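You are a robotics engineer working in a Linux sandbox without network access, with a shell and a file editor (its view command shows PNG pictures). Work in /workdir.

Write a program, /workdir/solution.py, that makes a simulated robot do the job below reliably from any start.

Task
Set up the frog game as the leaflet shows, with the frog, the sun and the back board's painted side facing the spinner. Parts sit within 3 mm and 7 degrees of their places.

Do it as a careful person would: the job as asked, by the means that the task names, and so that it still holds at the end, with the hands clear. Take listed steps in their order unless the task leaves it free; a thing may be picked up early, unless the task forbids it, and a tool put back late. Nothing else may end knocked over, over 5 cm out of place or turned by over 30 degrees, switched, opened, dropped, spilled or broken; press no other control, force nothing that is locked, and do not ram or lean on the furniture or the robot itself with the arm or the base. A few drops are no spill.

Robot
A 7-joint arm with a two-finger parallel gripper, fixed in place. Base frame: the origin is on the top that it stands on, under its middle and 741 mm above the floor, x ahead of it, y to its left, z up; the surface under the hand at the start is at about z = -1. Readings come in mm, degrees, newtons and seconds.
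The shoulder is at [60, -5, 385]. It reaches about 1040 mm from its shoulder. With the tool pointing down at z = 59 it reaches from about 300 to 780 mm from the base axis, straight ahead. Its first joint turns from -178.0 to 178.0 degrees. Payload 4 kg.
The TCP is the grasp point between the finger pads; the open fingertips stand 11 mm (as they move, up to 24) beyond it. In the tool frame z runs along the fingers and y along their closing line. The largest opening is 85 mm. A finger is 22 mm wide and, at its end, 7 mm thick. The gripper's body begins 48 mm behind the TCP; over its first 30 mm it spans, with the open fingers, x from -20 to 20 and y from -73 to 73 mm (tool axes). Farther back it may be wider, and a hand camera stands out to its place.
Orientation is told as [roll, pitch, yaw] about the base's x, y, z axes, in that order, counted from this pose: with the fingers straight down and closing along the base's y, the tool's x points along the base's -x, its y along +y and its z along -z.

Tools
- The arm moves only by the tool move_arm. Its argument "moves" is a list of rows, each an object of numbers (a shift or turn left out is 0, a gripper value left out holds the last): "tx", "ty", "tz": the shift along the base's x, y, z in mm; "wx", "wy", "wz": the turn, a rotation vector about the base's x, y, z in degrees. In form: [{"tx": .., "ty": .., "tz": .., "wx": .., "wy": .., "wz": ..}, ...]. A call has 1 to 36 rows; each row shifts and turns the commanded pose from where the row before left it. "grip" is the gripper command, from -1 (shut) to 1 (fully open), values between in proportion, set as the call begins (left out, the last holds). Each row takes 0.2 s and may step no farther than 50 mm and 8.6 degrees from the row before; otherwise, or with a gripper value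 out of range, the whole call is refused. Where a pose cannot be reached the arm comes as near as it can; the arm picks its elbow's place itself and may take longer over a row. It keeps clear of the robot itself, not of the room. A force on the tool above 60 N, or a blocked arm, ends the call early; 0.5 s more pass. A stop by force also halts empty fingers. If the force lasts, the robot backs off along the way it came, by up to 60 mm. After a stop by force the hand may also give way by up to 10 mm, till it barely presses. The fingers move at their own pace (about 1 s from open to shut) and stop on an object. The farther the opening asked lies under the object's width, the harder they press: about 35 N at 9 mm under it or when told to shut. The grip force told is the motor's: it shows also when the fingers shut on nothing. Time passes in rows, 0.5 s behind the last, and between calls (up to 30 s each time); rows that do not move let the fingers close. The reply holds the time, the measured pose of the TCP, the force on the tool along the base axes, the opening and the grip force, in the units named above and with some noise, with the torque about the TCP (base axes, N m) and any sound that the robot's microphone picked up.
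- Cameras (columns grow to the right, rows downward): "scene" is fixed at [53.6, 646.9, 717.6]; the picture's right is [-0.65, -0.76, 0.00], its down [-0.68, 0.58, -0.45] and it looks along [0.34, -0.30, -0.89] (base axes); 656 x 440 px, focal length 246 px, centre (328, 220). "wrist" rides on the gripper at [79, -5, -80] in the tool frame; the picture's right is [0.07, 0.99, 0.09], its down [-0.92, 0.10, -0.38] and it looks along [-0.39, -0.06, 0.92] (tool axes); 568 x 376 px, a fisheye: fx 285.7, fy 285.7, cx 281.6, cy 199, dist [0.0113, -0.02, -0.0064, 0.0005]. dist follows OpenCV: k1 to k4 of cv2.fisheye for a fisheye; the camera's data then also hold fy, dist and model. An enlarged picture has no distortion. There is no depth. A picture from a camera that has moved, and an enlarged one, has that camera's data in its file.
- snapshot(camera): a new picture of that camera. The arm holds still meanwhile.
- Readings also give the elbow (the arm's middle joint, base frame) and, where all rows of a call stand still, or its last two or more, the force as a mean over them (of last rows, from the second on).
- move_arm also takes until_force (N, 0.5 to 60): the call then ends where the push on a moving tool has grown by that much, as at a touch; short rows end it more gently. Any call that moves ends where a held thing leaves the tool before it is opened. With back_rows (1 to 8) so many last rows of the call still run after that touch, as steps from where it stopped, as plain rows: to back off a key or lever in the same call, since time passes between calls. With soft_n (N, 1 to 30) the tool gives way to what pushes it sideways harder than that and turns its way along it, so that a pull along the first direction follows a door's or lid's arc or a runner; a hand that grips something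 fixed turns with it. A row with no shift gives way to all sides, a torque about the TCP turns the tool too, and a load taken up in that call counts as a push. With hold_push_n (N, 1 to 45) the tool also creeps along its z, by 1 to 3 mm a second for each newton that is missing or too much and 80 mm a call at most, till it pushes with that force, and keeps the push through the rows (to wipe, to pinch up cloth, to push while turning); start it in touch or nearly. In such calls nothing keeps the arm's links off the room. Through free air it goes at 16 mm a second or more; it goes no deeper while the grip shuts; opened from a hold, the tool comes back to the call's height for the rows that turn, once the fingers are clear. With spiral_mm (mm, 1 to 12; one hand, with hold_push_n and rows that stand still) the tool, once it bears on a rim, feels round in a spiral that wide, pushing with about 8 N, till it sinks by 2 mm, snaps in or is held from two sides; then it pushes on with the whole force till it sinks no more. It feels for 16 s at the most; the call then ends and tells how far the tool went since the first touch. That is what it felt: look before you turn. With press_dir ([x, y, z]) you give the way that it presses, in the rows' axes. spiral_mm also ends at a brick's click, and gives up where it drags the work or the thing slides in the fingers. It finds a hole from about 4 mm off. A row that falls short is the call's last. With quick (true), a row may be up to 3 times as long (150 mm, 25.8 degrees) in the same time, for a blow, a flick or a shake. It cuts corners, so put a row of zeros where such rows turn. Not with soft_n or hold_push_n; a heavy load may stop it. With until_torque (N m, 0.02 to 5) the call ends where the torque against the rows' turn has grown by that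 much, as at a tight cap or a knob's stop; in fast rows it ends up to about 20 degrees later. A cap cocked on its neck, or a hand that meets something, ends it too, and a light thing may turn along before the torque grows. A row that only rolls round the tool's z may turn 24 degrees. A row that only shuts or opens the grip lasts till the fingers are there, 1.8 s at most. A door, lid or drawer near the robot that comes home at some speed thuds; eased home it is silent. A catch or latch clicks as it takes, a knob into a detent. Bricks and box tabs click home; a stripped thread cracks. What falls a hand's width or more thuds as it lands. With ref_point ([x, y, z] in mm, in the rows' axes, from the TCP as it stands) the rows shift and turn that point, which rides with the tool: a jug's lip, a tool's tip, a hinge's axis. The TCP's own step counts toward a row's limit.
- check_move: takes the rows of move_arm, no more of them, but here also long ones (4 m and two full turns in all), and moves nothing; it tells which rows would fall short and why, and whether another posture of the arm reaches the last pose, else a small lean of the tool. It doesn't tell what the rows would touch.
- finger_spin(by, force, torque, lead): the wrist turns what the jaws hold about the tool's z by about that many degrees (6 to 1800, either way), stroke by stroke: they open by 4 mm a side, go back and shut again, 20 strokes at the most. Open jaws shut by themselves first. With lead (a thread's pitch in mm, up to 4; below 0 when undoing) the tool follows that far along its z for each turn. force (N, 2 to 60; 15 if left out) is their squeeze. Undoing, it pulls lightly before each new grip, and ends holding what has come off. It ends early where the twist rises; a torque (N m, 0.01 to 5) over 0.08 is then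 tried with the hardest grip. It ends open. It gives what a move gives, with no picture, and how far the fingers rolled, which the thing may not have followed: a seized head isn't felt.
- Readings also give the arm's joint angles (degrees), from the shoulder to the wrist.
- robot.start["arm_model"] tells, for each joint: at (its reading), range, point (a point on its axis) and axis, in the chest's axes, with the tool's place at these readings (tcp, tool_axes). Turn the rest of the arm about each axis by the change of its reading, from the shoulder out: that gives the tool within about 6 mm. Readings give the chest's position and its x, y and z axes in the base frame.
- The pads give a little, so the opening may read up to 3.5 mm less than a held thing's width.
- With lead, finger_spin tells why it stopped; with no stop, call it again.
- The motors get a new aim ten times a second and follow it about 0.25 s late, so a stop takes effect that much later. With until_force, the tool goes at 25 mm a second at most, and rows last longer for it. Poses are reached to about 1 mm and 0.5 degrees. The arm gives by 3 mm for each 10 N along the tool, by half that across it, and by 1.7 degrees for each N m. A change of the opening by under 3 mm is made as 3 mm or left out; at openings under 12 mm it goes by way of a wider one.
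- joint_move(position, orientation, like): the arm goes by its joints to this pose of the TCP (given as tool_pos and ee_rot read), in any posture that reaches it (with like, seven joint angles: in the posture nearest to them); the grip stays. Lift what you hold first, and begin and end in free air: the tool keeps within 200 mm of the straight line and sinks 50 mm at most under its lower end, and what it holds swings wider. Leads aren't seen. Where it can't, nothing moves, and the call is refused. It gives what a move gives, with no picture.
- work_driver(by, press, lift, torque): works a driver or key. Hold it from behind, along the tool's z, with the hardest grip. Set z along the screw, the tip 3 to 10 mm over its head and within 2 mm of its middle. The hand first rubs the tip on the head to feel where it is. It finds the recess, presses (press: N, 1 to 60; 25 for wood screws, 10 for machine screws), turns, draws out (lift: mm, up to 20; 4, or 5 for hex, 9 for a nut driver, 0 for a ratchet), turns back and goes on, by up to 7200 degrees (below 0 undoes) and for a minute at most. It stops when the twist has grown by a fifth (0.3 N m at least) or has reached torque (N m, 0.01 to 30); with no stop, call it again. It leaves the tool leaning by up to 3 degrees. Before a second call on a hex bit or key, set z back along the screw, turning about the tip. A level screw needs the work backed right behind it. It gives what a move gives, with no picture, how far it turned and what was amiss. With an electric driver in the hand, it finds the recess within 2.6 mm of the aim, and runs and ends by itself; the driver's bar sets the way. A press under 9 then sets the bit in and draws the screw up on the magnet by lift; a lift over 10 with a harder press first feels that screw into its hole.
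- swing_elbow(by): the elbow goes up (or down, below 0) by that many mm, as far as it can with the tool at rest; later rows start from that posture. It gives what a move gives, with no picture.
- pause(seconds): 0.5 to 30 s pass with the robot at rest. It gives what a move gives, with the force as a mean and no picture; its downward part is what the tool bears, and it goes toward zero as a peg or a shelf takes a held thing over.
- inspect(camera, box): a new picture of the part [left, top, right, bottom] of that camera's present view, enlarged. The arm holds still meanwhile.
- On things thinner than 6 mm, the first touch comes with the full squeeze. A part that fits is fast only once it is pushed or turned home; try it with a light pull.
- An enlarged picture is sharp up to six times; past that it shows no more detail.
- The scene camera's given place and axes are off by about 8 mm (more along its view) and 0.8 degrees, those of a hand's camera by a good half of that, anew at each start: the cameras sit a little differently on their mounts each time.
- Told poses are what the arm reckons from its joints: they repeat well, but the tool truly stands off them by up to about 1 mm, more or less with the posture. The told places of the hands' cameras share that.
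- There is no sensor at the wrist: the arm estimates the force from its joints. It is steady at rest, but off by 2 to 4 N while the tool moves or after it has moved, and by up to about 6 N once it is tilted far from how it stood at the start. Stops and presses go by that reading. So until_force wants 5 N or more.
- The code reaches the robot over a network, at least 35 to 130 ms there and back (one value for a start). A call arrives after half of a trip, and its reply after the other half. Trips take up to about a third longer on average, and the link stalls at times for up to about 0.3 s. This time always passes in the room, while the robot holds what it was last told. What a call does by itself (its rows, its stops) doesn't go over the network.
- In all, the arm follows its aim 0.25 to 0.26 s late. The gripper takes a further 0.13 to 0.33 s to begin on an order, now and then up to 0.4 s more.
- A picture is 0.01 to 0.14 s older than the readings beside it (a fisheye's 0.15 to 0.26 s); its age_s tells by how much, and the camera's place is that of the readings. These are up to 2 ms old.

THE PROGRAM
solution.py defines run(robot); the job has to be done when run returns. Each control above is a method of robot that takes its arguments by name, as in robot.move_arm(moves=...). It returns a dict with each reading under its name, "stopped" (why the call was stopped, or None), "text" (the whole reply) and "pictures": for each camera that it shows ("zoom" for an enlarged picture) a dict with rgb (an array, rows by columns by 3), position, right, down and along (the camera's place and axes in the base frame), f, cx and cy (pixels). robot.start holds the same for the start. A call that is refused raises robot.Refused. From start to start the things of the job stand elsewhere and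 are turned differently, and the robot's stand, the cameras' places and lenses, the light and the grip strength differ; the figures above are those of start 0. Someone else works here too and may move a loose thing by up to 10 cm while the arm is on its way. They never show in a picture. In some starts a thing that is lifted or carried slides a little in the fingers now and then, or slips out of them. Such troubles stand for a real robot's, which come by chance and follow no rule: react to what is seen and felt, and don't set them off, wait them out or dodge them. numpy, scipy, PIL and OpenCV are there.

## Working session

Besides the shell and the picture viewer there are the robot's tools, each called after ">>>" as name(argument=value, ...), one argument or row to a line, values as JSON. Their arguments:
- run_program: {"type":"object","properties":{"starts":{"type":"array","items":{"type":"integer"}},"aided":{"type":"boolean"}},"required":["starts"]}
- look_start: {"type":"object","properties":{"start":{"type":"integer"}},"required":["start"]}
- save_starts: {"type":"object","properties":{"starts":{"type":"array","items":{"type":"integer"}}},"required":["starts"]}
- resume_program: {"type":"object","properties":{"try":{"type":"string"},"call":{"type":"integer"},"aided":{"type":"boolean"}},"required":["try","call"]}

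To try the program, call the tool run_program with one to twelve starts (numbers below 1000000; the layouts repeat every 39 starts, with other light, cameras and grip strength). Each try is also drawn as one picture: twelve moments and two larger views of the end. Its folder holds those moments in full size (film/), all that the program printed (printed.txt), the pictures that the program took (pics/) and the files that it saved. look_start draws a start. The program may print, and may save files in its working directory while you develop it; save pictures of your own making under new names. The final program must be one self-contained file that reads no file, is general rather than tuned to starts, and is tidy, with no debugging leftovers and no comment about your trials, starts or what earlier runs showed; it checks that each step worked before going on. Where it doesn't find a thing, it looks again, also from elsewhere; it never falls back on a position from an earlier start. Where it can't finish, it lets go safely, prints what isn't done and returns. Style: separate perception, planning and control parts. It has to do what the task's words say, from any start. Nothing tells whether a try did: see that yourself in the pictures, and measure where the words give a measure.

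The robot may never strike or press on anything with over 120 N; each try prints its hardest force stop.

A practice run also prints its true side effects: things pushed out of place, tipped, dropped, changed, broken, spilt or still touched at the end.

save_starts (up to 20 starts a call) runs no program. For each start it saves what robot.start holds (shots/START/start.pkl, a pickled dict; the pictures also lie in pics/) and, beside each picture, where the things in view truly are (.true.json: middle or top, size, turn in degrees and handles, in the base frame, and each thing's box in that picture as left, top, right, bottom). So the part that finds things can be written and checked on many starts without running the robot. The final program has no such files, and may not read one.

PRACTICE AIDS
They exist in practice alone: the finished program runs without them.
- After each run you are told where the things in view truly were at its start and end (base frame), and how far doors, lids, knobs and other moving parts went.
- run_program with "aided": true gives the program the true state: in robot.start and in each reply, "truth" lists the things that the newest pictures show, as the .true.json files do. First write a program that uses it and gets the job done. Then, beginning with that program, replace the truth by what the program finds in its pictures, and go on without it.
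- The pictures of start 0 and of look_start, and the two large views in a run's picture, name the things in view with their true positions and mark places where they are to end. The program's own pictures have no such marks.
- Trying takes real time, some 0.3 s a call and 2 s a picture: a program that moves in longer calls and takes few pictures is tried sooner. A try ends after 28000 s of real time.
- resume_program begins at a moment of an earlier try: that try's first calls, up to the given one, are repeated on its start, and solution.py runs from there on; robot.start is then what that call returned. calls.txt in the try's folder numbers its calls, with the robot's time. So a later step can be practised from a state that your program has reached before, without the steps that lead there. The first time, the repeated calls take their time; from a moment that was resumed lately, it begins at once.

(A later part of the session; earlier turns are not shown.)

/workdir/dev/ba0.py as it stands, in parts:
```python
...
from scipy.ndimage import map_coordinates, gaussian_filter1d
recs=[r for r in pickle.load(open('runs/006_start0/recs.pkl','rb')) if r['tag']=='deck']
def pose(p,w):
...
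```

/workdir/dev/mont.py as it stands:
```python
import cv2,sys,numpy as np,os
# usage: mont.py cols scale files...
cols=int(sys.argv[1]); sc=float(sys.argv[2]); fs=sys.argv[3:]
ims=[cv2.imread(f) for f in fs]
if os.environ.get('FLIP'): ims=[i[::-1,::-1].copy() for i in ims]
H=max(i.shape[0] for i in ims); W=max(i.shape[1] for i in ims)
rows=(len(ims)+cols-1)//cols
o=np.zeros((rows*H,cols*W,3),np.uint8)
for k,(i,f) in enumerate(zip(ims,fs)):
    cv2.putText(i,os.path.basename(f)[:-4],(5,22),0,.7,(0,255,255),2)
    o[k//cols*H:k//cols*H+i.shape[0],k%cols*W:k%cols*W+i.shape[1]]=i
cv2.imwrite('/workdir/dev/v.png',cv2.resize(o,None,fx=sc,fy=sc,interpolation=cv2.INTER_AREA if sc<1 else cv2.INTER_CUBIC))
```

```bash
cd /workdir && R=$(ls -d runs/* | tail -1); grep -v -e chest -e torque -e gap: -e _force: $R/log.txt | sed -e 's/F \[.*J/J/' | cut -c1-600; python3 dev/mont.py 3 1 $(ls $R/pics/*zoom.png | head -5)
```

```text
zoom robot [280. 103. 464. 287.] 1444.6 222.7 279.2
zoom stand [353. 209. 432. 287.] 3388.0 -34.9 63.9
zoom hand [350. 156. 411. 217.] 4367.1 -50.2 459.5
time: 7.7
tool_pos: [399.9, 300.4, 399.8]
ee_rot: [0.1, 0.0, -138.9]
joint angles: [41.4, 20.4, 0.0, 82.4, 0.1, 77.2, -0.3]
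elbow: [174.1, 92.9, 778.9]
zoom hand [285. 147. 351. 214.] 3981.4 393.5 478.9
time: 12.9
tool_pos: [400.1, 300.6, 399.5]
ee_rot: [-0.2, 0.1, 131.3]
joint angles: [46.7, 20.2, 7.7, 82.8, -2.6, 77.0, -87.6]
elbow: [164.1, 103.1, 778.9]
zoom hand [285. 147. 351. 214.] 3981.4 393.5 478.9
{'stopped': None, 'text': 'would fall short: row 2 (row 2: joint 6, 7 at its end (1 is at the shoulder); short by 390.0 mm and 0.0 degrees; no clear posture reaches the last pose from here)', 'would fall short': 'row 2 (row 2: joint 6, 7 at its end (1 is at the shoulder); short by 390.0 mm and 0.0 degrees; no clear posture reaches the last pose from here)', 'truth': [{'name': 'frog game deck', 'centre': [551.0, -13.0, 26.0], 'size': [279.0, 214.0, 59.0], 'yaw': -150.0, 'tilt': 0, 'foot_top_z': [-3.0, 56.0]}, {'name': 'spinner post', 'centre': [374.0, -113.0, 27.0], 'size': [15.0, 17.0, 55.0], 
{'stopped': None, 'text': 'every row is in reach', 'every row is in reach': '', 'truth': [{'name': 'frog game deck', 'centre': [551.0, -13.0, 26.0], 'size': [279.0, 214.0, 59.0], 'yaw': -150.0, 'tilt': 0, 'foot_top_z': [-3.0, 56.0]}, {'name': 'spinner post', 'centre': [374.0, -113.0, 27.0], 'size': [15.0, 17.0, 55.0], 'yaw': -157.0, 'tilt': 0, 'foot_top_z': [0.0, 55.0]}, {'name': 'spinner', 'centre': [297.0, -60.0, 29.0], 'size': [94.0, 30.0, 30.0], 'yaw': 58.0, 'tilt': 0, 'foot_top_z': [14.0, 43.0]}, {'name': 'bridge', 'centre': [774.0, 216.0, 29.0], 'size': [61.0, 17.0, 57.0], 'yaw': 120.0, 
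time: 13.9
tool_pos: [400.1, 300.5, 399.5]
ee_rot: [-0.2, 0.1, 131.3]
joint angles: [46.6, 20.3, 7.7, 82.7, -2.6, 77.0, -87.5]
elbow: [165.1, 102.8, 779.1]
out of reach, approached as far as the arm can: row 1
go [550   0 250] {} -> [549.9, -1.0, 250.6] [0.2, 0.0, 179.7] J [1.7, 33.1, 2.8, 91.1, -1.6, 55.8, 1.2] None 16.9
go [ 330 -100  200] {} -> [330.4, -100.5, 200.3] [0.0, -0.2, 89.8] J [0.4, 19.4, 26.5, 132.7, -17.1, 31.0, -50.6] None 20.2
go [270 -60 200] {} -> [270.4, -60.7, 200.7] [0.0, -0.2, 89.9] J [6.9, 12.6, 27.9, 144.1, -14.2, 25.5, -56.8] None 21.6
go [270 -60 200] {} -> [270.6, -60.4, 200.9] [0.5, -15.2, 89.5] J [-23.3, 17.4, 13.0, 138.7, -27.1, 36.9, -30.9] None 23.0
go [270 -60 200] {} -> [270.7, -60.5, 200.8] [13.3, 7.3, 150.4] J [-3.6, 14.4, -10.3, 144.9, 38.9, 28.7, -72.5] None 26.4
go [550   0 250] {} -> [550.4, -0.3, 251.0] [-0.1, -0.3, -100.4] J [-27.3, 42.1, -46.9, 89.6, 33.5, 63.3, 51.9] None 30.2
go [700 150 200] {} -> [700.6, 150.3, 201.7] [0.2, -0.1, -160.2] J [3.8, 61.3, -27.9, 48.1, 25.3, 75.2, -5.2] None 32.7
go [800 200 200] {} -> [800.6, 200.0, 201.6] [7.0, 18.7, -159.1] J [9.9, 62.7, -22.6, 46.8, 31.5, 56.1, -11.7] None 34.3
go [550   0 250] {} -> [550.5, 0.3, 252.0] [0.3, 0.1, 179.8] J [-16.7, 36.2, -27.1, 90.3, 18.9, 58.0, -16.1] None 37.0
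go [550.3   0.  250. ] {} -> [550.7, 0.4, 251.8] [0.3, 0.1, 179.8] J [-16.7, 36.2, -27.1, 90.2, 18.9, 58.1, -16.1] None 37.8
go [550.6   0.  250. ] {} -> [550.7, 0.4, 251.9] [0.3, 0.1, 179.8] J [-16.7, 36.2, -27.1, 90.2, 18.9, 58.1, -16.1] None 38.5
go [550.9   0.  250. ] {} -> [551.3, -0.3, 251.8] [0.3, 0.1, 179.8] J [-16.8, 36.3, -27.1, 90.1, 18.9, 58.1, -16.0] None 39.3
go [551.2   0.  250. ] {} -> [551.8, 0.7, 251.9] [0.3, 0.1, 179.9] J [-16.6, 36.4, -27.1, 89.9, 18.9, 58.2, -16.1] None 40.0
go [551.5   0.  250. ] {} -> [551.8, 0.6, 251.9] [0.3, 0.1, 179.9] J [-16.6, 36.4, -27.1, 89.9, 18.9, 58.2, -16.1] None 40.8
go [551.8   0.  250. ] {} -> [551.9, 0.6, 251.9] [0.3, 0.1, 179.9] J [-16.6, 36.4, -27.1, 89.9, 18.9, 58.2, -16.1] None 41.6
go [551.5   0.  250. ] {} -> [551.8, 0.6, 251.9] [0.3, 0.1, 179.8] J [-16.6, 36.4, -27.1, 89.9, 18.9, 58.2, -16.1] None 42.3
go [551.2   0.  250. ] {} -> [551.8, 0.6, 251.9] [0.3, 0.1, 179.9] J [-16.6, 36.4, -27.1, 89.9, 18.9, 58.2, -16.1] None 43.1
go [550.9   0.  250. ] {} -> [551.8, 0.6, 251.9] [0.3, 0.1, 179.9] J [-16.6, 36.4, -27.1, 89.9, 18.9, 58.2, -16.1] None 43.8
go [550.6   0.  250. ] {} -> [551.4, -0.3, 251.8] [0.3, 0.1, 179.8] J [-16.8, 36.3, -27.1, 90.1, 18.9, 58.1, -16.0] None 44.6
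go [550.3   0.  250. ] {} -> [550.6, 0.6, 251.7] [0.3, 0.1, 179.9] J [-16.7, 36.2, -27.1, 90.3, 18.9, 58.0, -16.1] None 45.3
go [550.   0. 250.] {} -> [550.6, 0.5, 251.7] [0.3, 0.1, 179.9] J [-16.7, 36.2, -27.1, 90.2, 18.9, 58.0, -16.1] None 46.1
go [5.5e+02 3.0e-01 2.5e+02] {} -> [550.6, 0.5, 251.7] [0.3, 0.1, 179.8] J [-16.7, 36.2, -27.1, 90.2, 18.9, 58.0, -16.1] None 46.8
go [550.    0.6 250. ] {} -> [550.6, 0.5, 251.7] [0.3, 0.1, 179.9] J [-16.7, 36.2, -27.1, 90.3, 18.9, 58.0, -16.1] None 47.6
go [550.    0.9 250. ] {} -> [550.4, 1.4, 251.6] [0.3, 0.1, 179.9] J [-16.6, 36.2, -27.1, 90.3, 18.9, 58.0, -16.2] None 48.3
go [550.    1.2 250. ] {} -> [550.5, 1.0, 251.7] [0.3, 0.1, 179.8] J [-16.6, 36.2, -27.1, 90.3, 18.9, 58.0, -16.2] None 49.1
go [550.    0.9 250. ] {} -> [550.5, 1.0, 251.6] [0.3, 0.1, 179.8] J [-16.6, 36.2, -27.1, 90.3, 18.9, 58.0, -16.2] None 49.8
go [550.    0.6 250. ] {} -> [550.5, 1.0, 251.6] [0.3, 0.1, 179.8] J [-16.6, 36.2, -27.1, 90.3, 18.9, 58.0, -16.2] None 50.6
go [5.5e+02 3.0e-01 2.5e+02] {} -> [550.5, 1.0, 251.7] [0.3, 0.1, 179.8] J [-16.6, 36.2, -27.1, 90.3, 18.9, 58.0, -16.2] None 51.3
go [550.  -0. 250.] {} -> [550.5, 1.0, 251.7] [0.3, 0.1, 179.8] J [-16.6, 36.2, -27.1, 90.3, 18.9, 58.0, -16.2] None 52.1
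go [550.  -0. 240.] {} -> [550.1, 0.1, 242.0] [0.0, -0.2, 179.9] J [-16.8, 37.1, -26.9, 90.7, 18.9, 57.0, -16.0] None 52.9
go [550.  -0. 230.] {} -> [550.5, 0.1, 231.5] [0.0, -0.3, 179.9] J [-16.5, 38.0, -26.4, 91.3, 19.3, 55.5, -16.3] None 53.6
go [550.  -0. 220.] {} -> [550.7, 0.4, 222.1] [0.0, -0.2, 179.8] J [-16.2, 38.7, -26.0, 91.9, 19.7, 54.2, -16.7] None 54.4
go [550.  -0. 230.] {} -> [549.9, 0.2, 232.1] [0.0, -0.2, 179.9] J [-16.5, 37.8, -26.3, 91.5, 19.2, 55.4, -16.2] None 55.1
go [550.  -0. 240.] {} -> [550.5, 0.4, 241.9] [0.0, -0.2, 179.9] J [-16.5, 37.1, -26.5, 90.7, 18.7, 56.9, -15.9] None 55.9
go [550.  -0. 250.] {} -> [550.1, 0.4, 252.4] [0.0, -0.2, 179.8] J [-16.7, 36.2, -26.8, 90.0, 18.2, 58.3, -15.4] None 56.6
-100 is not a number from 0 to 568
132.4 283.8 283.8
```

View /workdir/dev/v.png

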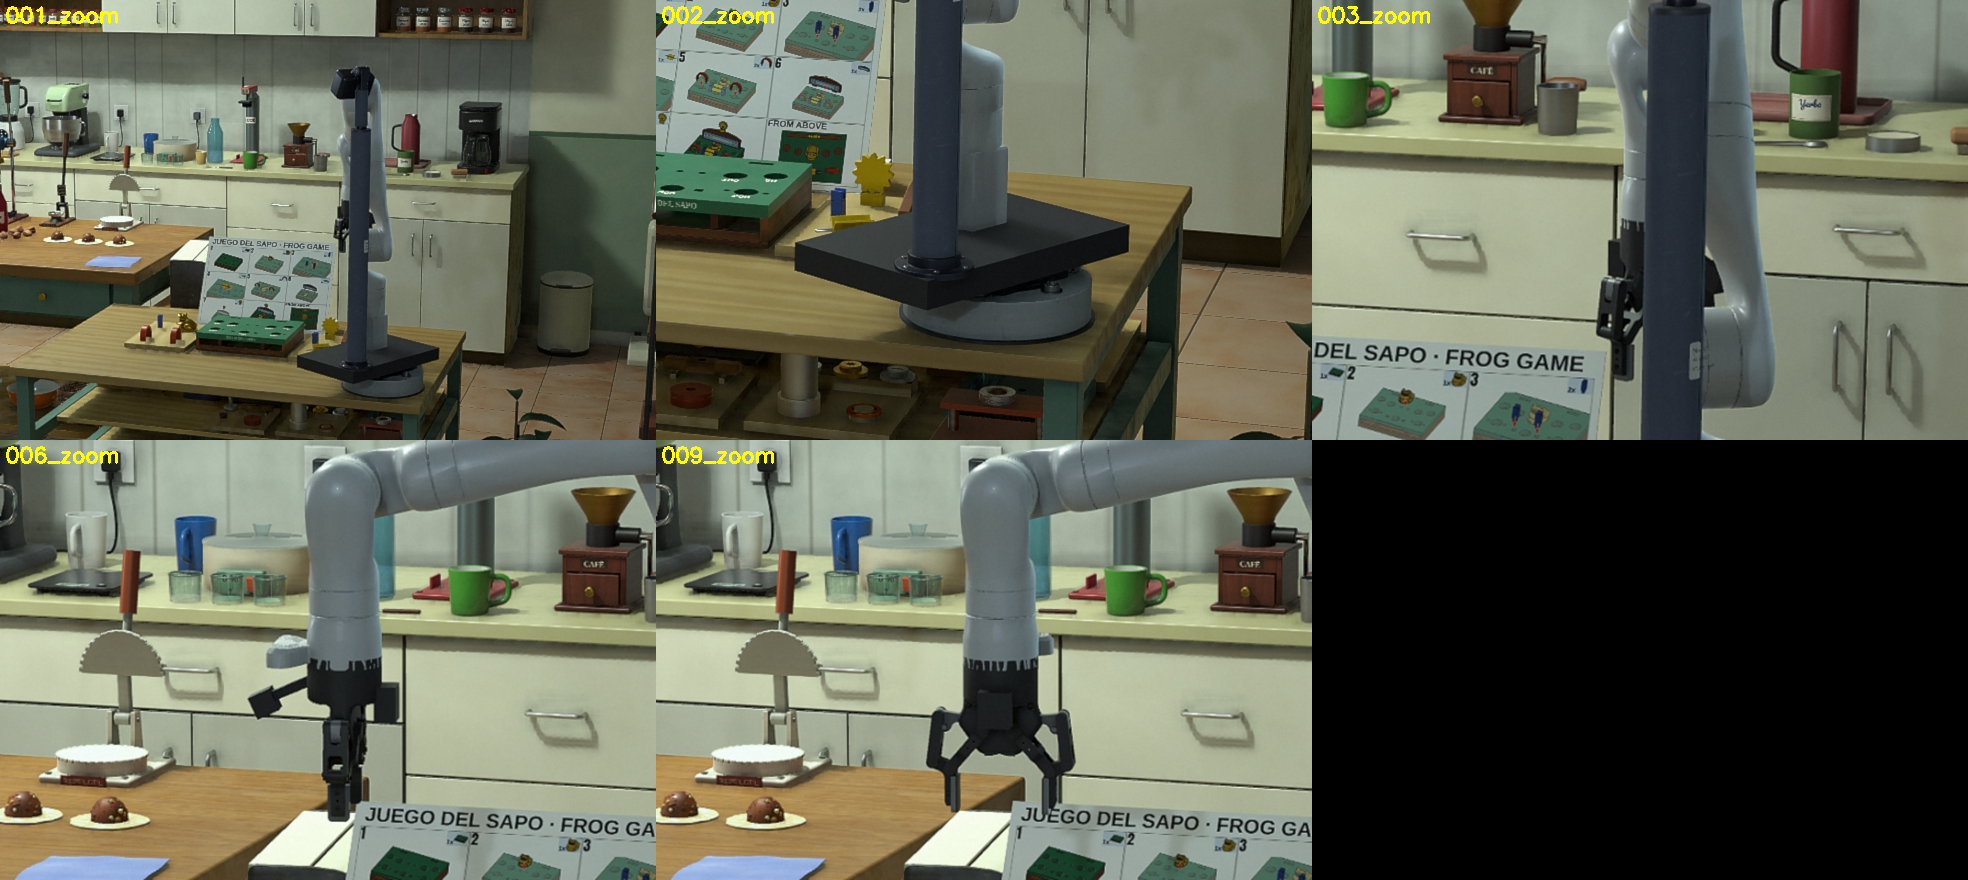

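```bash
cd /workdir && cat > src/00_head.py <<'E'
"""Sets up the frog game in the leaflet's order: frog, posts, spinner, bridges, back board, sun.

Parts of this file: geometry, models, perception, planning, control, and the job itself.
Poses are 4 x 4 matrices, in mm; angles are in degrees.
"""
import itertools
from dataclasses import dataclass, field

import cv2
import numpy as np
from scipy.ndimage import gaussian_filter1d
from scipy.spatial import ConvexHull
from scipy.spatial.transform import Rotation


class StepFailed(Exception):
    """A step did not give the result that it should."""


# ======================================================================================
# Geometry
# ======================================================================================

def shift(x=0.0, y=0.0, z=0.0):
    pose = np.eye(4)
    pose[:3, 3] = x, y, z
    return pose


def turn(x=0.0, y=0.0, z=0.0):
    """The turn by a rotation vector."""
    pose = np.eye(4)
    pose[:3, :3] = cv2.Rodrigues(np.radians([float(x), float(y), float(z)]))[0]
    return pose


def nudge(six):
    """The pose made of a shift (three numbers) and a rotation vector (three more)."""
    pose = turn(*six[3:6])
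    pose[:3, 3] = six[:3]
    return pose


def rotvec(pose):
    return Rotation.from_matrix(pose[:3, :3]).as_rotvec(degrees=True)


def inverse(pose):
    back = np.eye(4)
    back[:3, :3] = pose[:3, :3].T
    back[:3, 3] = -pose[:3, :3].T @ pose[:3, 3]
    return back


def apply(pose, points):
    return np.asarray(points, float) @ pose[:3, :3].T + pose[:3, 3]


def unit(vectors):
    vectors = np.asarray(vectors, float)
    return vectors / np.maximum(np.linalg.norm(vectors, axis=-1, keepdims=True), 1e-12)


def moved(pose, six):
    """The pose shifted along, and turned on the spot about, the axes that it is given in."""
    result = turn(*six[3:6]) @ pose
    result[:3, 3] = pose[:3, 3] + six[:3]
    return result


def raised(pose, height):
    return shift(z=height) @ pose


def difference(first, second):
    """Distance and angle between two poses."""
    between = inverse(first) @ second
    return np.linalg.norm(between[:3, 3]), np.linalg.norm(rotvec(between))


def wrap(angle):
    return (angle + 180.0) % 360.0 - 180.0


def heading(vector):
    return np.degrees(np.arctan2(vector[1], vector[0]))


def angle_between(first, second):
    return np.degrees(np.arccos(np.clip(unit(first) @ unit(second), -1.0, 1.0)))


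def swing(start, end):
    """The shortest turn that takes one direction into another."""
    axis = np.cross(start, end)
    if np.linalg.norm(axis) < 1e-9:
        axis = np.cross(start, [0.0, 1.0, 0.0] if abs(start[1]) < 0.9 else [1.0, 0.0, 0.0])
    return turn(*unit(axis) * angle_between(start, end))


UP = np.array([0.0, 0.0, 1.0])
FINGERS_DOWN = turn(y=180)


E
cat > dev/exp_arm.py <<'E'
import pickle
LOG=open('log.txt','w')
np.set_printoptions(suppress=True,precision=2,linewidth=200)
def log(*a): print(*a,file=LOG,flush=True)
SHOULDER=np.array([60.,0,385]); HAND=309.5
def polar(T):
    w=T[:3,3]-HAND*T[:3,2]-SHOULDER; az=heading(w); L=turn(z=-az)@T
    lean=swing(-UP,L[:3,2]); spin=heading((inverse(lean)@L)[:3,0])
    return np.r_[np.hypot(*w[:2]),az,T[2,3],rotvec(lean)[:2],spin]
def unpolar(c):
    T=turn(z=c[1])@turn(c[3],c[4])@turn(z=c[5]+180)@FINGERS_DOWN
    T[:3,3]=SHOULDER+turn(z=c[1])[:3,0]*c[0]+HAND*T[:3,2]; T[2,3]=c[2]; return T
def proj(c,P):
    d=np.array(P,float)-c['position']; x,y,z=d@c['right'],d@c['down'],d@c['along']
    if 'dist' in c:
        r=np.hypot(x,y); t=np.arctan2(r,z); k=c['dist']; td=t*(1+k[0]*t**2+k[1]*t**4+k[2]*t**6+k[3]*t**8)
        return c['cx']+c['f']*td*x/r, c['cy']+c['f']*td*y/r
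    return c['cx']+c['f']*x/z, c['cy']+c['f']*y/z
class Arm:
    def __init__(s,robot):
        s.r=robot; s.note(robot.start); s.recs=[]
        c=robot.start['pictures']['wrist']; s.cam=dict(c); s.scene=robot.start['pictures']['scene']; R=s.pose[:3,:3]
        s.cam['position']=R.T@(c['position']-s.pose[:3,3])
        for k in('right','down','along'): s.cam[k]=R.T@c[k]
    def note(s,L,kw=''):
        s.last=L; s.pose=shift(*L['tool_pos']); s.pose[:3,:3]=Rotation.from_euler('xyz',L['ee_rot'],degrees=True).as_matrix(); s.pose=s.pose@FINGERS_DOWN
        ex=[l for l in L['text'].split('\n') if l.split(':')[0] not in('time','tool_pos','ee_rot','ft_force','torque','finger_gap','grasp_force','joint angles','elbow','chest position','chest axes',"joints allow a turn about the tool's z of")]
        log(L['time'],kw,L['tool_pos'],L['ee_rot'],'F',L['ft_force'],'gap',L['finger_gap'],L['grasp_force'],'J',np.round(L['joint angles']).astype(int),L['stopped'],ex)
    def path(s,poses,step=40,**kw):
        rows=[];a=s.pose
        for b in poses:
            d=b[:3,3]-a[:3,3]; w=rotvec(b@inverse(a)); n=int(max(1,np.ceil(np.linalg.norm(d)/step),np.ceil(np.linalg.norm(w)/8.4)))
            rows+=[dict(zip(('tx','ty','tz','wx','wy','wz'),map(float,np.r_[d,w]/n)))]*n; a=b
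        for i in range(0,len(rows),36): s.note(s.r.move_arm(moves=rows[i:i+36],**kw),kw)
    def line(s,T,step=40,**kw): s.path([T],step,**kw)
    def travel(s,T):
        a,b=polar(s.pose),polar(T); n=int(max(abs(b-a)*[1/40,1/5,1/40,1/8,1/8,1/8]))+1
        s.path([unpolar(a+(b-a)*(i+1)/n) for i in range(n)])
        if abs(s.last['joint angles'][2])>15: s.note(s.r.swing_elbow(by=300),'swing')
        if difference(s.pose,T)[0]>6: raise RuntimeError('short')
    def grip(s,gap): s.note(s.r.move_arm(moves=[{'tx':0}],grip=gap/42.5-1),f'grip {gap}')
    def zoom(s,P,rad,tag,cam='wrist'):
        if cam=='wrist': q=apply(inverse(s.pose),P); c=s.cam; W,H=568,376
        else: q=np.array(P,float); c=s.scene; W,H=656,440
        u,v=proj(c,q); w=c['f']*np.arctan(rad/np.linalg.norm(q-c['position']))
        box=[max(0,u-w),max(0,v-w),min(W,u+w),min(H,v+w)]
        try: r=s.r.inspect(camera=cam,box=[float(b) for b in box])
        except s.r.Refused as e: log('refused',tag,box,e); return
        s.recs.append(dict(tag=tag,cam=cam,pic=r['pictures']['zoom'],pose=s.pose,gap=s.last['finger_gap'],truth=r.get('truth')))
        pickle.dump(s.recs,open('recs.pkl','wb'))
E
cat src/00_head.py dev/exp_arm.py > solution.py; cat >> solution.py <<'E'
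def run(robot):
    a=Arm(robot); T=robot.start['truth']
    a.line(raised(a.pose,60))
    p=a.pose[:3,3]; az=heading(p-SHOULDER)
    a.note(robot.joint_move(position=list(map(float,p)),orientation=[0,0,float(wrap(az+180))],like=[float(az),20,0,90,0,70,0]))
    cam=a.scene['position']; los=np.array([0.556,-0.757,-0.342]); S=cam+330*los
    def show(name,dz,rad,spins=(0,90,45)):
        z=unit(-UP+los*(los@UP)); base=np.eye(4); base[:3,:3]=np.c_[-los,np.cross(z,-los),z]; base[:3,3]=S-z*dz
        u,_,v=np.linalg.svd(base[:3,:3]); base[:3,:3]=u@v
        for sp in spins:
            a.travel(base@turn(z=sp)); a.zoom(S,rad,f'{name}_{sp}','scene')
        a.zoom(S,rad*1.1,f'{name}_hand')
    show('open',-15,85,(0,90))
    for name,dz,yawoff,gap,sdz,rad in (('spinner post',-8,0,45,14,55),('sun face',-20,0,40,14,60),('spinner',0,0,50,10,70),('bridge',-2,0,45,20,60),('brass frog',-28,90,85,5,60),('painted back board',-30,0,45,20,130)):
        th=min([t for t in T if t['name']==name],key=lambda t:np.hypot(*t['centre'][:2]))
        G=min([shift(*th['centre'][:2],th['foot_top_z'][1]+dz)@turn(z=th['yaw']+yawoff+k)@FINGERS_DOWN for k in(0,180)],key=lambda g:abs(polar(g)[5]))
        log('==',th,heading(G[:3,0]))
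        a.grip(gap); a.travel(raised(G,150))
        a.zoom(th['centre'],rad,name+'_above')
        a.line(raised(G,60)); a.line(G,10,until_force=12)
        a.grip(0); a.zoom(th['centre'],rad,name+'_gripped')
        G=a.pose.copy()
        a.line(raised(G,20),5); a.line(raised(G,150),25)
        show(name,sdz,rad,(0,90,45) if 'frog' not in name else (0,45,90,135,180))
        log([t for t in a.recs[-1]['truth'] if t['name']==name])
        a.travel(raised(G,150)); a.line(raised(G,25)); a.line(raised(G,18)); a.line(raised(G,-3),3,until_force=10)
        a.grip(gap); a.line(raised(G,150))
E
```

```text
(no output)
```

>>> run_program(
  starts=[8],
  aided=true,
)

```text
start 8: the program crashed; ended at 167 s after 109 calls; force stops 0; side effects: none; picture: runs/008_start8/film.png
truly, at the start (base frame, mm): frog game deck middle [542.0, 73.0, 27.0], turned -135.0 degrees; spinner post middle [803.0, 256.0, 28.0], turned -42.0 degrees; spinner post middle [388.0, -65.0, 28.0], turned -122.0 degrees; spinner middle [306.0, -38.0, 30.0], turned 57.0 degrees; bridge middle [700.0, 351.0, 30.0], turned 135.0 degrees; bridge middle [631.0, 283.0, 30.0], turned -45.0 degrees; brass frog middle [734.0, 195.0, 34.0], turned 135.0 degrees; painted back board middle [304.0, -149.0, 55.0], turned -45.0 degrees; sun face middle [434.0, -142.0, 50.0], turned 45.0 degrees; spinner board middle [350.0, -103.0, 13.0], turned -135.0 degrees
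truly, at the end (base frame, mm): frog game deck middle [542.0, 73.0, 27.0], turned -135.0 degrees; spinner post middle [803.0, 256.0, 28.0], turned -42.0 degrees; spinner post middle [388.0, -65.0, 28.0], turned -122.0 degrees; spinner middle [306.0, -38.0, 30.0], turned 57.0 degrees; bridge middle [700.0, 351.0, 30.0], turned 135.0 degrees; bridge middle [417.0, 228.0, 6.0], turned 15.0 degrees; brass frog middle [734.0, 195.0, 34.0], turned 135.0 degrees; painted back board middle [304.0, -149.0, 55.0], turned -45.0 degrees; sun face middle [434.0, -142.0, 50.0], turned 45.0 degrees; frog board middle [719.0, 264.0, 6.0], turned -135.0 degrees
Traceback (most recent call last):
  File "solution.py", line 180, in run
    a.travel(raised(G,150)); a.line(raised(G,25)); a.line(raised(G,18)); a.line(raised(G,-3),3,until_force=10)
    ~~~~~~~~^^^^^^^^^^^^^^^
  File "solution.py", line 144, in travel
    if difference(s.pose,T)[0]>6: raise RuntimeError('short')
                                  ^^^^^^^^^^^^^^^^^^^^^^^^^^^
RuntimeError: short
```

```bash
cd /workdir && R=$(ls -d runs/* | tail -1); grep -e == -e grip -e until -e "\['" $R/log.txt | grep -v swing | sed -e 's/ J \[[^]]*\]//' | cut -c1-260; grep swing $R/log.txt | head -3 | cut -c1-200
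cat > dev/recs.py <<'E'
import pickle,sys,cv2,numpy as np,re
recs=pickle.load(open(sys.argv[1]+'/recs.pkl','rb')); cols=int(sys.argv[2]); sc=float(sys.argv[3])
sel=[r for r in recs if re.search(sys.argv[4],r['tag'])]
H=max(r['pic']['rgb'].shape[0] for r in sel); W=max(r['pic']['rgb'].shape[1] for r in sel)
o=np.zeros(((len(sel)+cols-1)//cols*H,cols*W,3),np.uint8)
for k,r in enumerate(sel):
    i=r['pic']['rgb'][...,::-1].copy(); cv2.putText(i,r['tag'],(5,22),0,.7,(0,255,255),2)
    o[k//cols*H:k//cols*H+i.shape[0],k%cols*W:k%cols*W+i.shape[1]]=i
cv2.imwrite('/workdir/dev/v.png',cv2.resize(o,None,fx=sc,fy=sc,interpolation=cv2.INTER_AREA))
E
python3 dev/recs.py $R 4 0.72 '_(0|90)$|frog_(180|135)'
```

```text
== {'name': 'spinner post', 'centre': [388.0, -65.0, 28.0], 'size': [15.0, 17.0, 55.0], 'yaw': -122.0, 'tilt': 0, 'foot_top_z': [1.0, 56.0]} 58.00000000000002
21.2 grip 45 [235.6, 247.3, 433.1] [-20.0, 0.2, -143.4] F [2.0, -0.9, -1.6] gap 45.1 0.0 None ['mean force: [1.92, -1.02, -1.7]']
31.3 {'until_force': 12} [388.0, -64.8, 47.4] [-0.4, 0.0, -122.1] F [0.5, -0.8, -0.6] gap 45.1 0.1 None []
32.9 grip 0 [388.0, -64.9, 47.9] [-0.4, 0.0, -122.1] F [0.3, -0.9, -2.0] gap 17.1 50.5 None ['mean force: [0.2, -0.77, -1.5]']
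58.5 {'until_force': 10} [387.9, -65.1, 48.2] [-0.3, 0.1, -121.9] F [-0.2, -1.3, 0.2] gap 17.1 50.4 stopped in row 8: the force on the tool changed by as much as was asked; the commanded pose now lies on the row's line, as far along as the tool got ["stopped i
60.0 grip 45 [387.9, -65.1, 48.1] [-0.3, 0.1, -122.4] F [-0.1, -0.3, -0.8] gap 44.8 0.1 None ['mean force: [-0.06, -0.54, -0.61]']
== {'name': 'sun face', 'centre': [434.0, -142.0, 50.0], 'size': [54.0, 15.0, 70.0], 'yaw': 45.0, 'tilt': 0, 'foot_top_z': [15.0, 84.0]} 44.99999999999999
62.5 grip 40 [387.6, -65.1, 197.7] [-0.4, -0.2, -121.8] F [-1.5, -0.8, -3.0] gap 40.0 0.0 None ['mean force: [-1.52, -1.04, -3.05]']
68.0 {'until_force': 12} [434.6, -142.3, 64.1] [0.1, 0.4, -134.9] F [-0.4, -0.5, -0.9] gap 40.0 0.0 None []
69.6 grip 0 [434.3, -142.1, 63.9] [0.0, 0.4, -135.4] F [0.2, 0.6, -0.8] gap 8.4 51.5 None ['mean force: [0.02, 0.04, -0.63]']
96.6 {'until_force': 10} [434.2, -142.1, 63.9] [0.0, 0.3, -135.3] F [-0.5, -0.2, 0.2] gap 8.4 51.2 stopped in row 8: the force on the tool changed by as much as was asked; the commanded pose now lies on the row's line, as far along as the tool got ["stopped in
97.9 grip 40 [434.2, -142.1, 63.9] [0.0, 0.3, -135.3] F [-0.2, -0.1, -0.2] gap 40.3 0.1 None ['mean force: [-0.23, -0.21, -0.11]']
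== {'name': 'spinner', 'centre': [306.0, -38.0, 30.0], 'size': [95.0, 30.0, 30.0], 'yaw': 57.0, 'tilt': 0, 'foot_top_z': [15.0, 45.0]} 57.00000000000001
100.4 grip 50 [434.6, -142.1, 213.9] [0.2, 0.8, -135.3] F [0.1, 0.0, -1.2] gap 50.4 0.0 None ['mean force: [0.15, -0.21, -1.23]']
106.7 {'until_force': 12} [306.3, -37.9, 45.3] [0.3, 0.1, -123.1] F [-0.5, 0.4, -1.1] gap 50.4 0.0 None []
108.4 grip 0 [306.3, -37.9, 45.5] [0.4, 0.1, -123.1] F [-0.9, 0.3, -0.5] gap 29.1 50.4 None ['mean force: [-0.51, 0.32, -0.75]']
133.0 {'until_force': 10} [306.5, -38.0, 45.5] [0.5, 0.1, -123.1] F [0.4, -0.1, -0.4] gap 29.1 50.4 stopped in row 8: the force on the tool changed by as much as was asked; the commanded pose now lies on the row's line, as far along as the tool got ["stopped i
134.4 grip 50 [306.5, -38.0, 45.5] [0.4, 0.1, -123.1] F [0.5, 0.3, -0.9] gap 50.4 0.0 None ['mean force: [0.45, 0.16, -0.87]']
== {'name': 'bridge', 'centre': [631.0, 283.0, 30.0], 'size': [62.0, 17.0, 58.0], 'yaw': -45.0, 'tilt': 0, 'foot_top_z': [1.0, 58.0]} -45.00000000000001
137.0 grip 45 [306.6, -38.3, 195.3] [0.5, 0.1, -123.1] F [0.0, 0.1, -1.1] gap 45.6 0.1 None ['mean force: [0.05, 0.19, -1.19]']
145.4 {'until_force': 12} [630.7, 282.5, 55.1] [0.3, -0.2, 135.1] F [0.4, -1.0, -1.0] gap 45.6 0.0 None []
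147.2 grip 0 [630.8, 282.2, 55.4] [0.4, 0.3, 135.2] F [0.1, 0.4, -1.6] gap 16.8 50.5 None ['mean force: [-0.05, 0.02, -1.44]']
165.9 {} [462.8, 272.4, 317.8] [-7.6, -3.4, -170.4] F [0.1, -0.4, -1.5] gap 0.0 39.6 stopped in row 10: the held thing left the tool; the commanded pose is now the measured one ['heard: thud', 'stopped in row 10: the held thing left the tool; the commanded pos
15.9 swing [235.1, 247.6, 431.9] [-0.2, 20.3, -53.8] F [0.8, -1.8, -1.2] gap 85.1 0.0 J [-15  -1 -47 106 -22  77 100] None ['out of reach, approached as far as the arm can: row 1']
19.8 swing [235.6, 247.3, 433.1] [-20.0, 0.2, -143.4] F [1.9, -1.0, -1.8] gap 85.1 0.0 J [-15  -2 -47 106 -22  77  10] None ['out of reach, approached as far as the arm can: row 1']
27.0 swing [387.9, -64.3, 197.2] [0.1, -0.2, -122.1] F [0.6, 0.5, -1.3] gap 45.1 0.1 J [-25  24 -18 124  14  33  55] None ['out of reach, approached as far as the arm can: row 1']
```

View /workdir/dev/v.png

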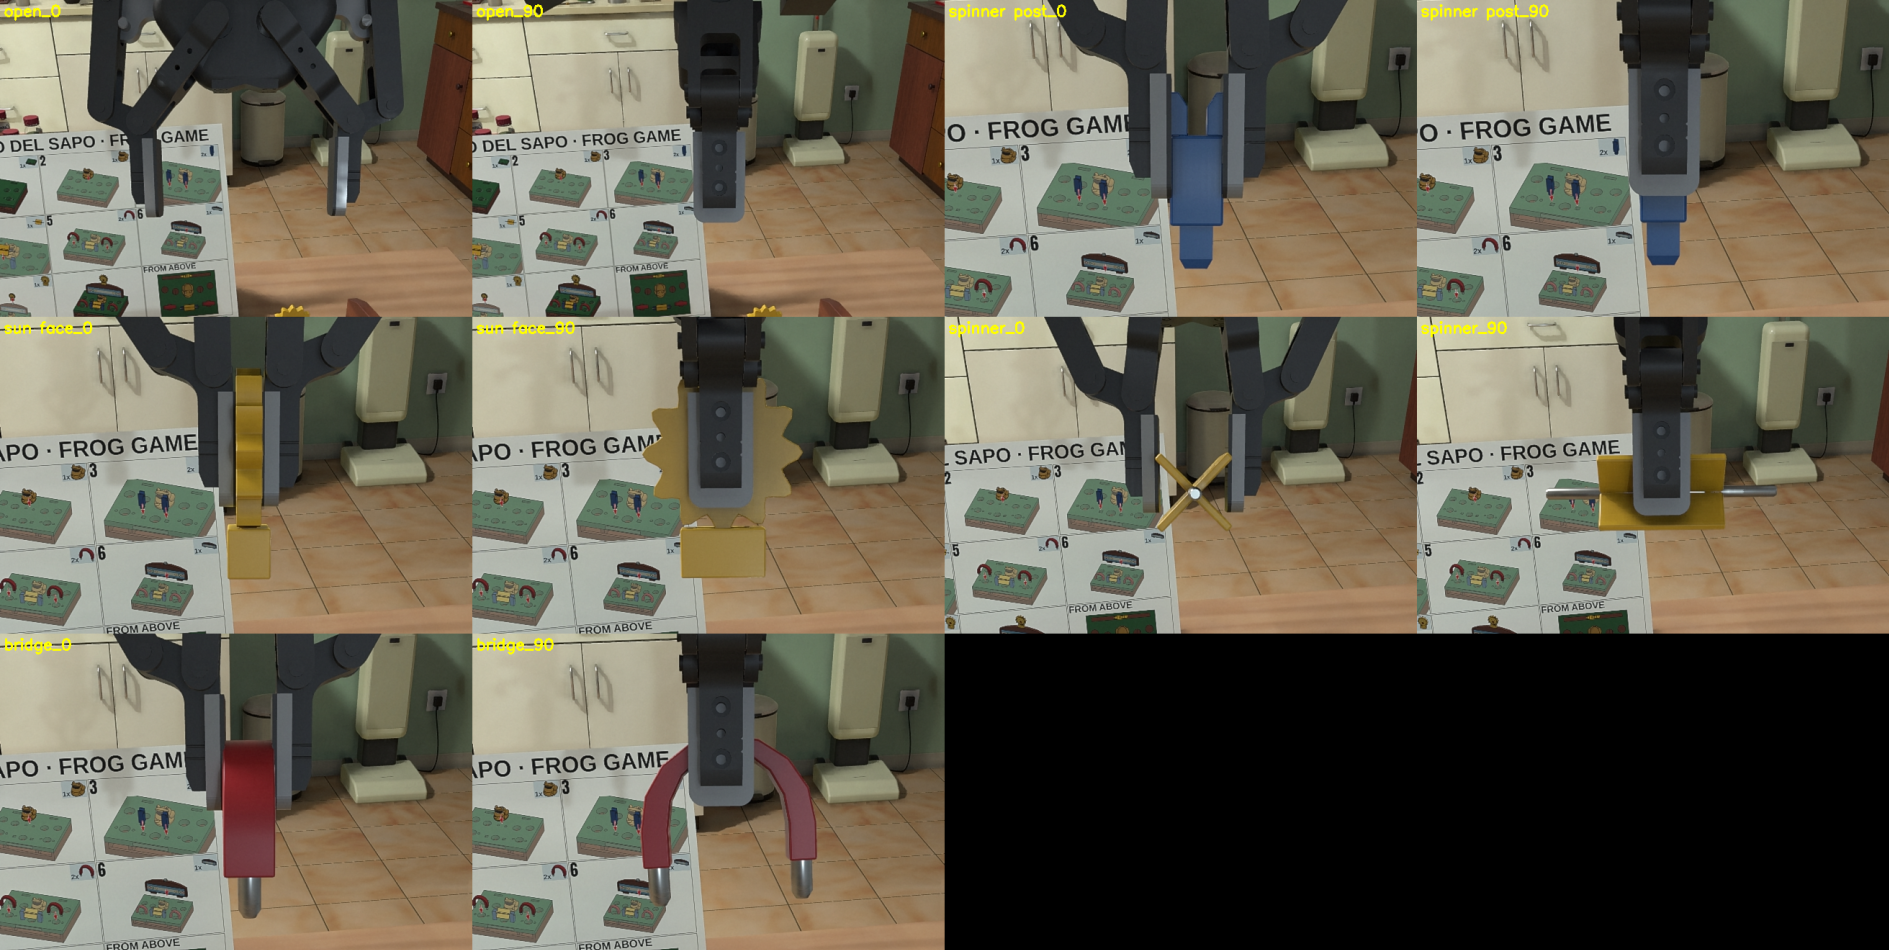

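```bash
cd /workdir && R=runs/008_start8; tail -14 $R/log.txt | cut -c1-220; sed -n '85,92p' $R/calls.txt
sed -i "s/    show('open',-15,85,(0,90))//; s/in (('spinner post'.*('brass frog'/in (('brass frog'/" solution.py; grep -n "brass" solution.py
```

```text
142.4 {} [631.7, 282.7, 117.0] [-0.3, -0.1, 135.1] F [-0.2, -0.8, -1.2] gap 45.6 0.1 J [ 30  61   9  61  -9  59 -66] None []
145.4 {'until_force': 12} [630.7, 282.5, 55.1] [0.3, -0.2, 135.1] F [0.4, -1.0, -1.0] gap 45.6 0.0 J [ 30  67   9  60 -10  54 -65] None []
147.2 grip 0 [630.8, 282.2, 55.4] [0.4, 0.3, 135.2] F [0.1, 0.4, -1.6] gap 16.8 50.5 J [ 30  66   9  60 -10  54 -66] None ['mean force: [-0.05, 0.02, -1.44]']
148.8 {} [630.8, 282.3, 75.8] [0.3, 0.3, 135.2] F [-0.5, -0.5, -3.0] gap 16.8 50.8 J [ 30  65   9  60 -10  56 -66] None []
150.5 {} [631.1, 282.3, 204.6] [0.5, 0.3, 135.2] F [0.1, -0.5, -1.7] gap 16.8 50.9 J [ 30  55  10  56  -8  70 -67] None []
155.3 {} [242.2, 238.0, 465.4] [-0.3, 20.0, -54.0] F [2.3, 0.2, -1.4] gap 16.8 50.9 J [ -2  -2 -32 101 -21  84  99] None []
156.3 swing [242.4, 238.1, 465.2] [-0.4, 20.0, -54.1] F [2.2, 0.2, -1.1] gap 16.8 50.8 J [ -2  -2 -32 101 -21  84  99] None ['out of reach, approached as far as the arm can: row 1']
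159.4 {} [242.5, 238.5, 467.0] [-19.7, -0.1, -143.4] F [-0.4, -0.9, -1.8] gap 16.8 50.6 J [ -4  -2 -34 101 -21  84   9] None []
160.2 swing [242.7, 238.1, 466.9] [-19.9, -0.1, -143.5] F [0.2, -0.3, -2.2] gap 16.8 50.4 J [ -4  -2 -33 101 -21  84  10] None ['out of reach, approached as far as the arm can: row 1']
162.1 {} [242.1, 237.6, 466.0] [-14.3, 13.9, -100.7] F [1.2, -0.6, -1.2] gap 16.8 50.7 J [ -2  -3 -31 101 -21  84  54] None []
163.0 swing [242.0, 237.6, 465.9] [-14.4, 13.9, -100.8] F [1.0, -0.4, -1.3] gap 16.8 50.3 J [ -2  -3 -31 101 -21  84  54] None ['out of reach, approached as far as the arm can: row 1']
[{'name': 'bridge', 'centre': [700.0, 351.0, 30.0], 'size': [62.0, 17.0, 58.0], 'yaw': 135.0, 'tilt': 0, 'foot_top_z': [1.0, 58.0]}, {'name': 'bridge', 'centre': [235.0, 243.0, 437.0], 'size': [62.0, 17.0, 58.0], 'yaw': 
165.9 {} [462.8, 272.4, 317.8] [-7.6, -3.4, -170.4] F [0.1, -0.4, -1.5] gap 0.0 39.6 J [ 17  30 -19  85   1  66 -24] stopped in row 10: the held thing left the tool; the commanded pose is now the measured one ['heard: th
166.7 swing [462.8, 272.4, 317.6] [-7.6, -3.5, -170.3] F [0.5, -0.3, -1.5] gap 0.0 38.5 J [ 17  30 -19  85   1  66 -24] None ['out of reach, approached as far as the arm can: row 1']
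85 130.5 s move_arm
86 133.0 s move_arm
87 134.4 s move_arm
88 135.9 s move_arm
89 137.0 s move_arm
90 141.2 s move_arm
91 141.2 s inspect
92 142.4 s move_arm
168:    for name,dz,yawoff,gap,sdz,rad in (('brass frog',-28,90,85,5,60),('painted back board',-30,0,45,20,130)):
```

>>> run_program(
  starts=[8],
  aided=true,
)

```text
start 8: the program crashed; ended at 31 s after 14 calls; force stops 0; side effects: none; picture: runs/009_start8/film.png
truly, at the start (base frame, mm): frog game deck middle [542.0, 73.0, 27.0], turned -135.0 degrees; spinner post middle [803.0, 256.0, 28.0], turned -42.0 degrees; spinner post middle [388.0, -65.0, 28.0], turned -122.0 degrees; spinner middle [306.0, -38.0, 30.0], turned 57.0 degrees; bridge middle [700.0, 351.0, 30.0], turned 135.0 degrees; bridge middle [631.0, 283.0, 30.0], turned -45.0 degrees; brass frog middle [734.0, 195.0, 34.0], turned 135.0 degrees; painted back board middle [304.0, -149.0, 55.0], turned -45.0 degrees; sun face middle [434.0, -142.0, 50.0], turned 45.0 degrees; spinner board middle [350.0, -103.0, 13.0], turned -135.0 degrees
truly, at the end (base frame, mm): frog game deck middle [542.0, 73.0, 27.0], turned -135.0 degrees; spinner post middle [803.0, 256.0, 28.0], turned -42.0 degrees; spinner post middle [388.0, -65.0, 28.0], turned -122.0 degrees; spinner middle [306.0, -38.0, 30.0], turned 57.0 degrees; bridge middle [700.0, 351.0, 30.0], turned 135.0 degrees; bridge middle [631.0, 283.0, 30.0], turned -45.0 degrees; brass frog middle [123.0, 181.0, 28.0], turned -166.0 degrees; painted back board middle [304.0, -149.0, 55.0], turned -45.0 degrees; sun face middle [434.0, -142.0, 50.0], turned 45.0 degrees
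Traceback (most recent call last):
  File "solution.py", line 178, in run
    show(name,sdz,rad,(0,90,45) if 'frog' not in name else (0,45,90,135,180))
    ~~~~^^^^^^^^^^^^^^^^^^^^^^^^^^^^^^^^^^^^^^^^^^^^^^^^^^^^^^^^^^^^^^^^^^^^^
  File "solution.py", line 165, in show
    a.travel(base@turn(z=sp)); a.zoom(S,rad,f'{name}_{sp}','scene')
    ~~~~~~~~^^^^^^^^^^^^^^^^^
  File "solution.py", line 144, in travel
    if difference(s.pose,T)[0]>6: raise RuntimeError('short')
                                  ^^^^^^^^^^^^^^^^^^^^^^^^^^^
RuntimeError: short
```

```bash
cd /workdir && R=$(ls -d runs/* | tail -1); grep -e == -e grip -e until -e "\['" $R/log.txt | grep -v swing | sed -e 's/ J \[[^]]*\]//' | cut -c1-200; python3 dev/recs.py $R 4 0.72 '_(0|90|45|135|180|hand)$'
```

```text
== {'name': 'brass frog', 'centre': [734.0, 195.0, 34.0], 'size': [56.0, 70.0, 66.0], 'yaw': 135.0, 'tilt': 0, 'foot_top_z': [1.0, 67.0]} 44.99999999999999
9.2 grip 85 [368.3, -242.3, 381.4] [0.2, -0.2, 141.8] F [-1.1, -0.4, -3.0] gap 85.1 0.1 None ['mean force: [-1.0, -0.36, -2.86]']
19.8 {'until_force': 12} [734.0, 195.2, 37.9] [0.1, 0.3, -134.7] F [-0.2, -0.2, -0.5] gap 85.1 0.0 None []
21.9 grip 0 [733.9, 195.2, 39.0] [0.1, 0.3, -134.7] F [-1.2, 0.2, 0.1] gap 56.0 49.2 None ['mean force: [-0.81, -0.09, -0.78]']
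28.9 {} [363.5, 255.7, 385.6] [-4.3, 14.1, -75.0] F [1.5, -1.7, -1.0] gap 45.6 0.1 stopped in row 17: the held thing left the tool; the commanded pose is now the measured one ['heard: thud', 'stopped Traceback (most recent call last):
  File "/workdir/dev/recs.py", line 4, in <module>
    H=max(r['pic']['rgb'].shape[0] for r in sel); W=max(r['pic']['rgb'].shape[1] for r in sel)
ValueError: max() iterable argument is empty
```

View /workdir/dev/v.png

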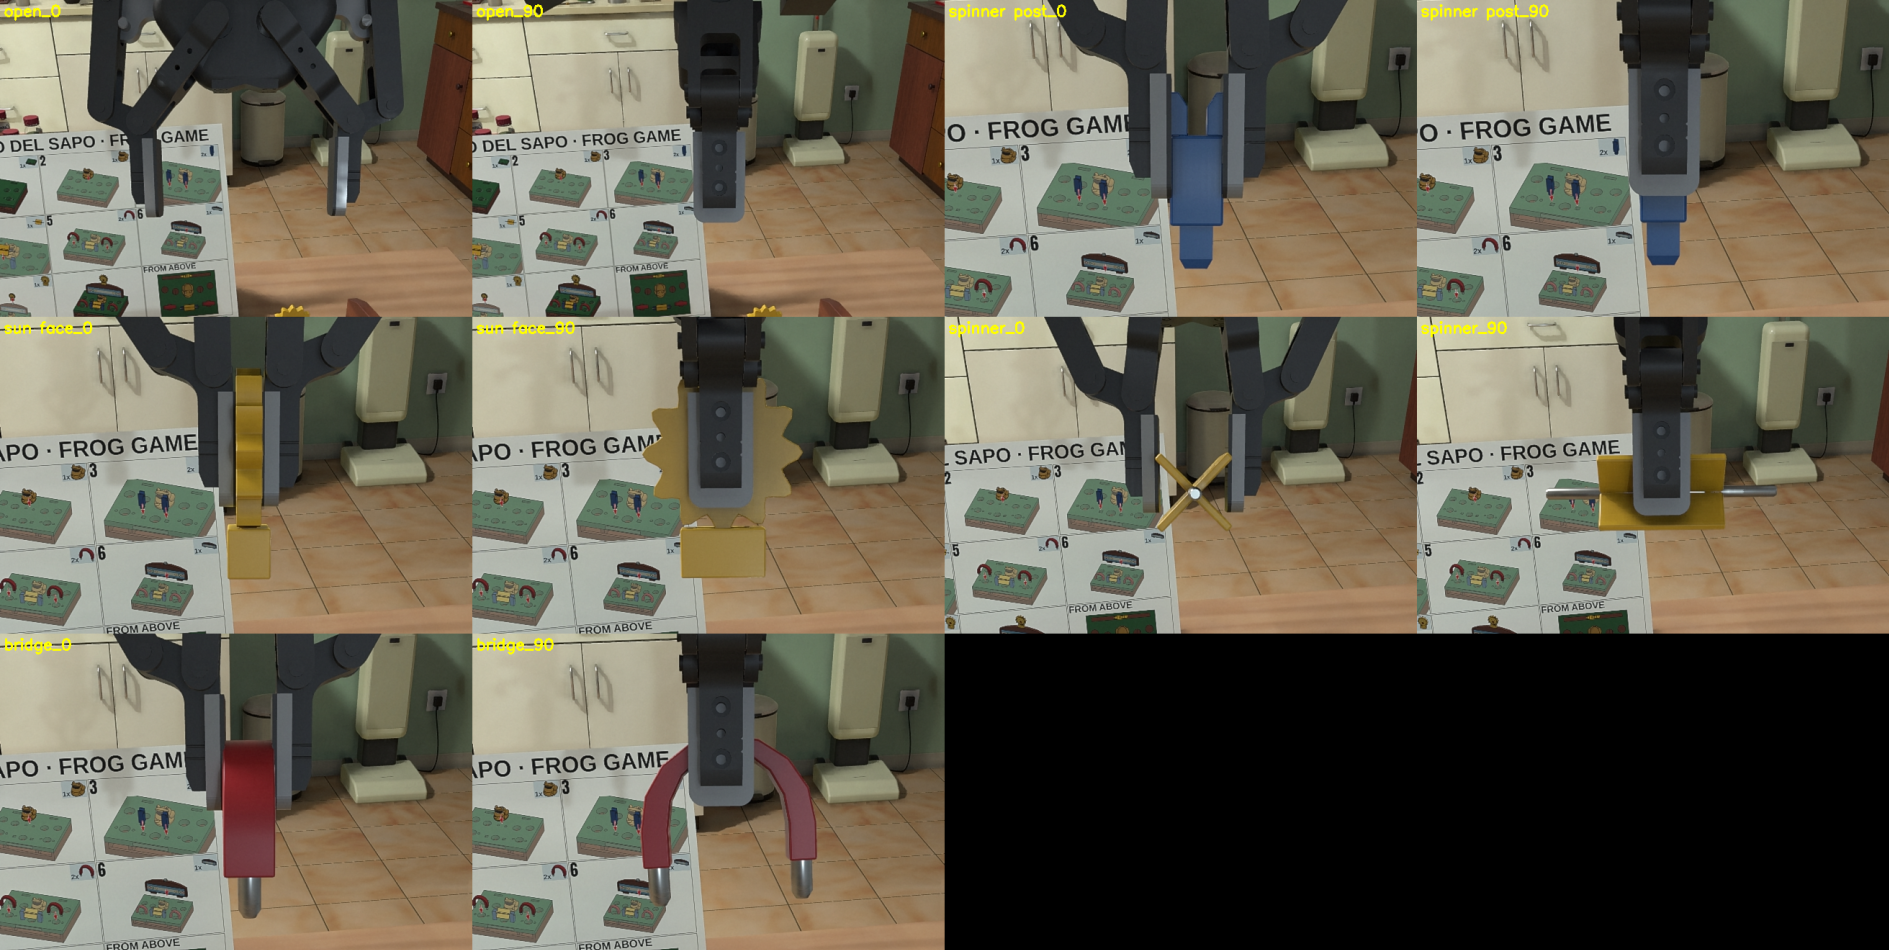

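```bash
cd /workdir; tail -8 runs/009_start8/log.txt | cut -c1-200; ls; grep -c "" solution.py
```

```text
15.5 swing [734.4, 195.0, 190.2] [-0.3, 0.2, -134.8] F [-0.3, -1.0, -1.5] gap 85.1 0.1 J [14 68 -8 30  7 82 27] None ['out of reach, approached as far as the arm can: row 1']
16.9 {} [733.8, 195.2, 99.1] [0.1, -0.2, -135.2] F [0.4, 0.7, -1.9] gap 85.1 0.0 J [14 74 -7 34  8 72 26] None []
19.8 {'until_force': 12} [734.0, 195.2, 37.9] [0.1, 0.3, -134.7] F [-0.2, -0.2, -0.5] gap 85.1 0.0 J [14 78 -7 35  8 66 26] None []
21.9 grip 0 [733.9, 195.2, 39.0] [0.1, 0.3, -134.7] F [-1.2, 0.2, 0.1] gap 56.0 49.2 J [14 78 -7 35  8 66 26] None ['mean force: [-0.81, -0.09, -0.78]']
23.3 {} [734.4, 195.5, 58.6] [0.1, 0.3, -134.7] F [0.1, -0.4, -4.1] gap 56.0 48.7 J [14 77 -7 35  8 68 27] None []
25.1 {} [733.4, 194.2, 188.2] [0.0, 0.2, -134.7] F [0.0, -0.3, -3.8] gap 56.0 49.1 J [14 68 -8 31  7 81 27] None []
28.9 {} [363.5, 255.7, 385.6] [-4.3, 14.1, -75.0] F [1.5, -1.7, -1.0] gap 45.6 0.1 J [  1  17 -36  96  -5  69  71] stopped in row 17: the held thing left the tool; the commanded pose is now the measur
30.6 swing [363.6, 255.6, 386.0] [-4.3, 14.1, -75.0] F [1.4, -0.3, -1.3] gap 0.0 37.1 J [ 19  14 -12  96 -13  71  79] None ['out of reach, approached as far as the arm can: row 1']
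dev
pics
runs
shots
solution.py
src
start0
181
```

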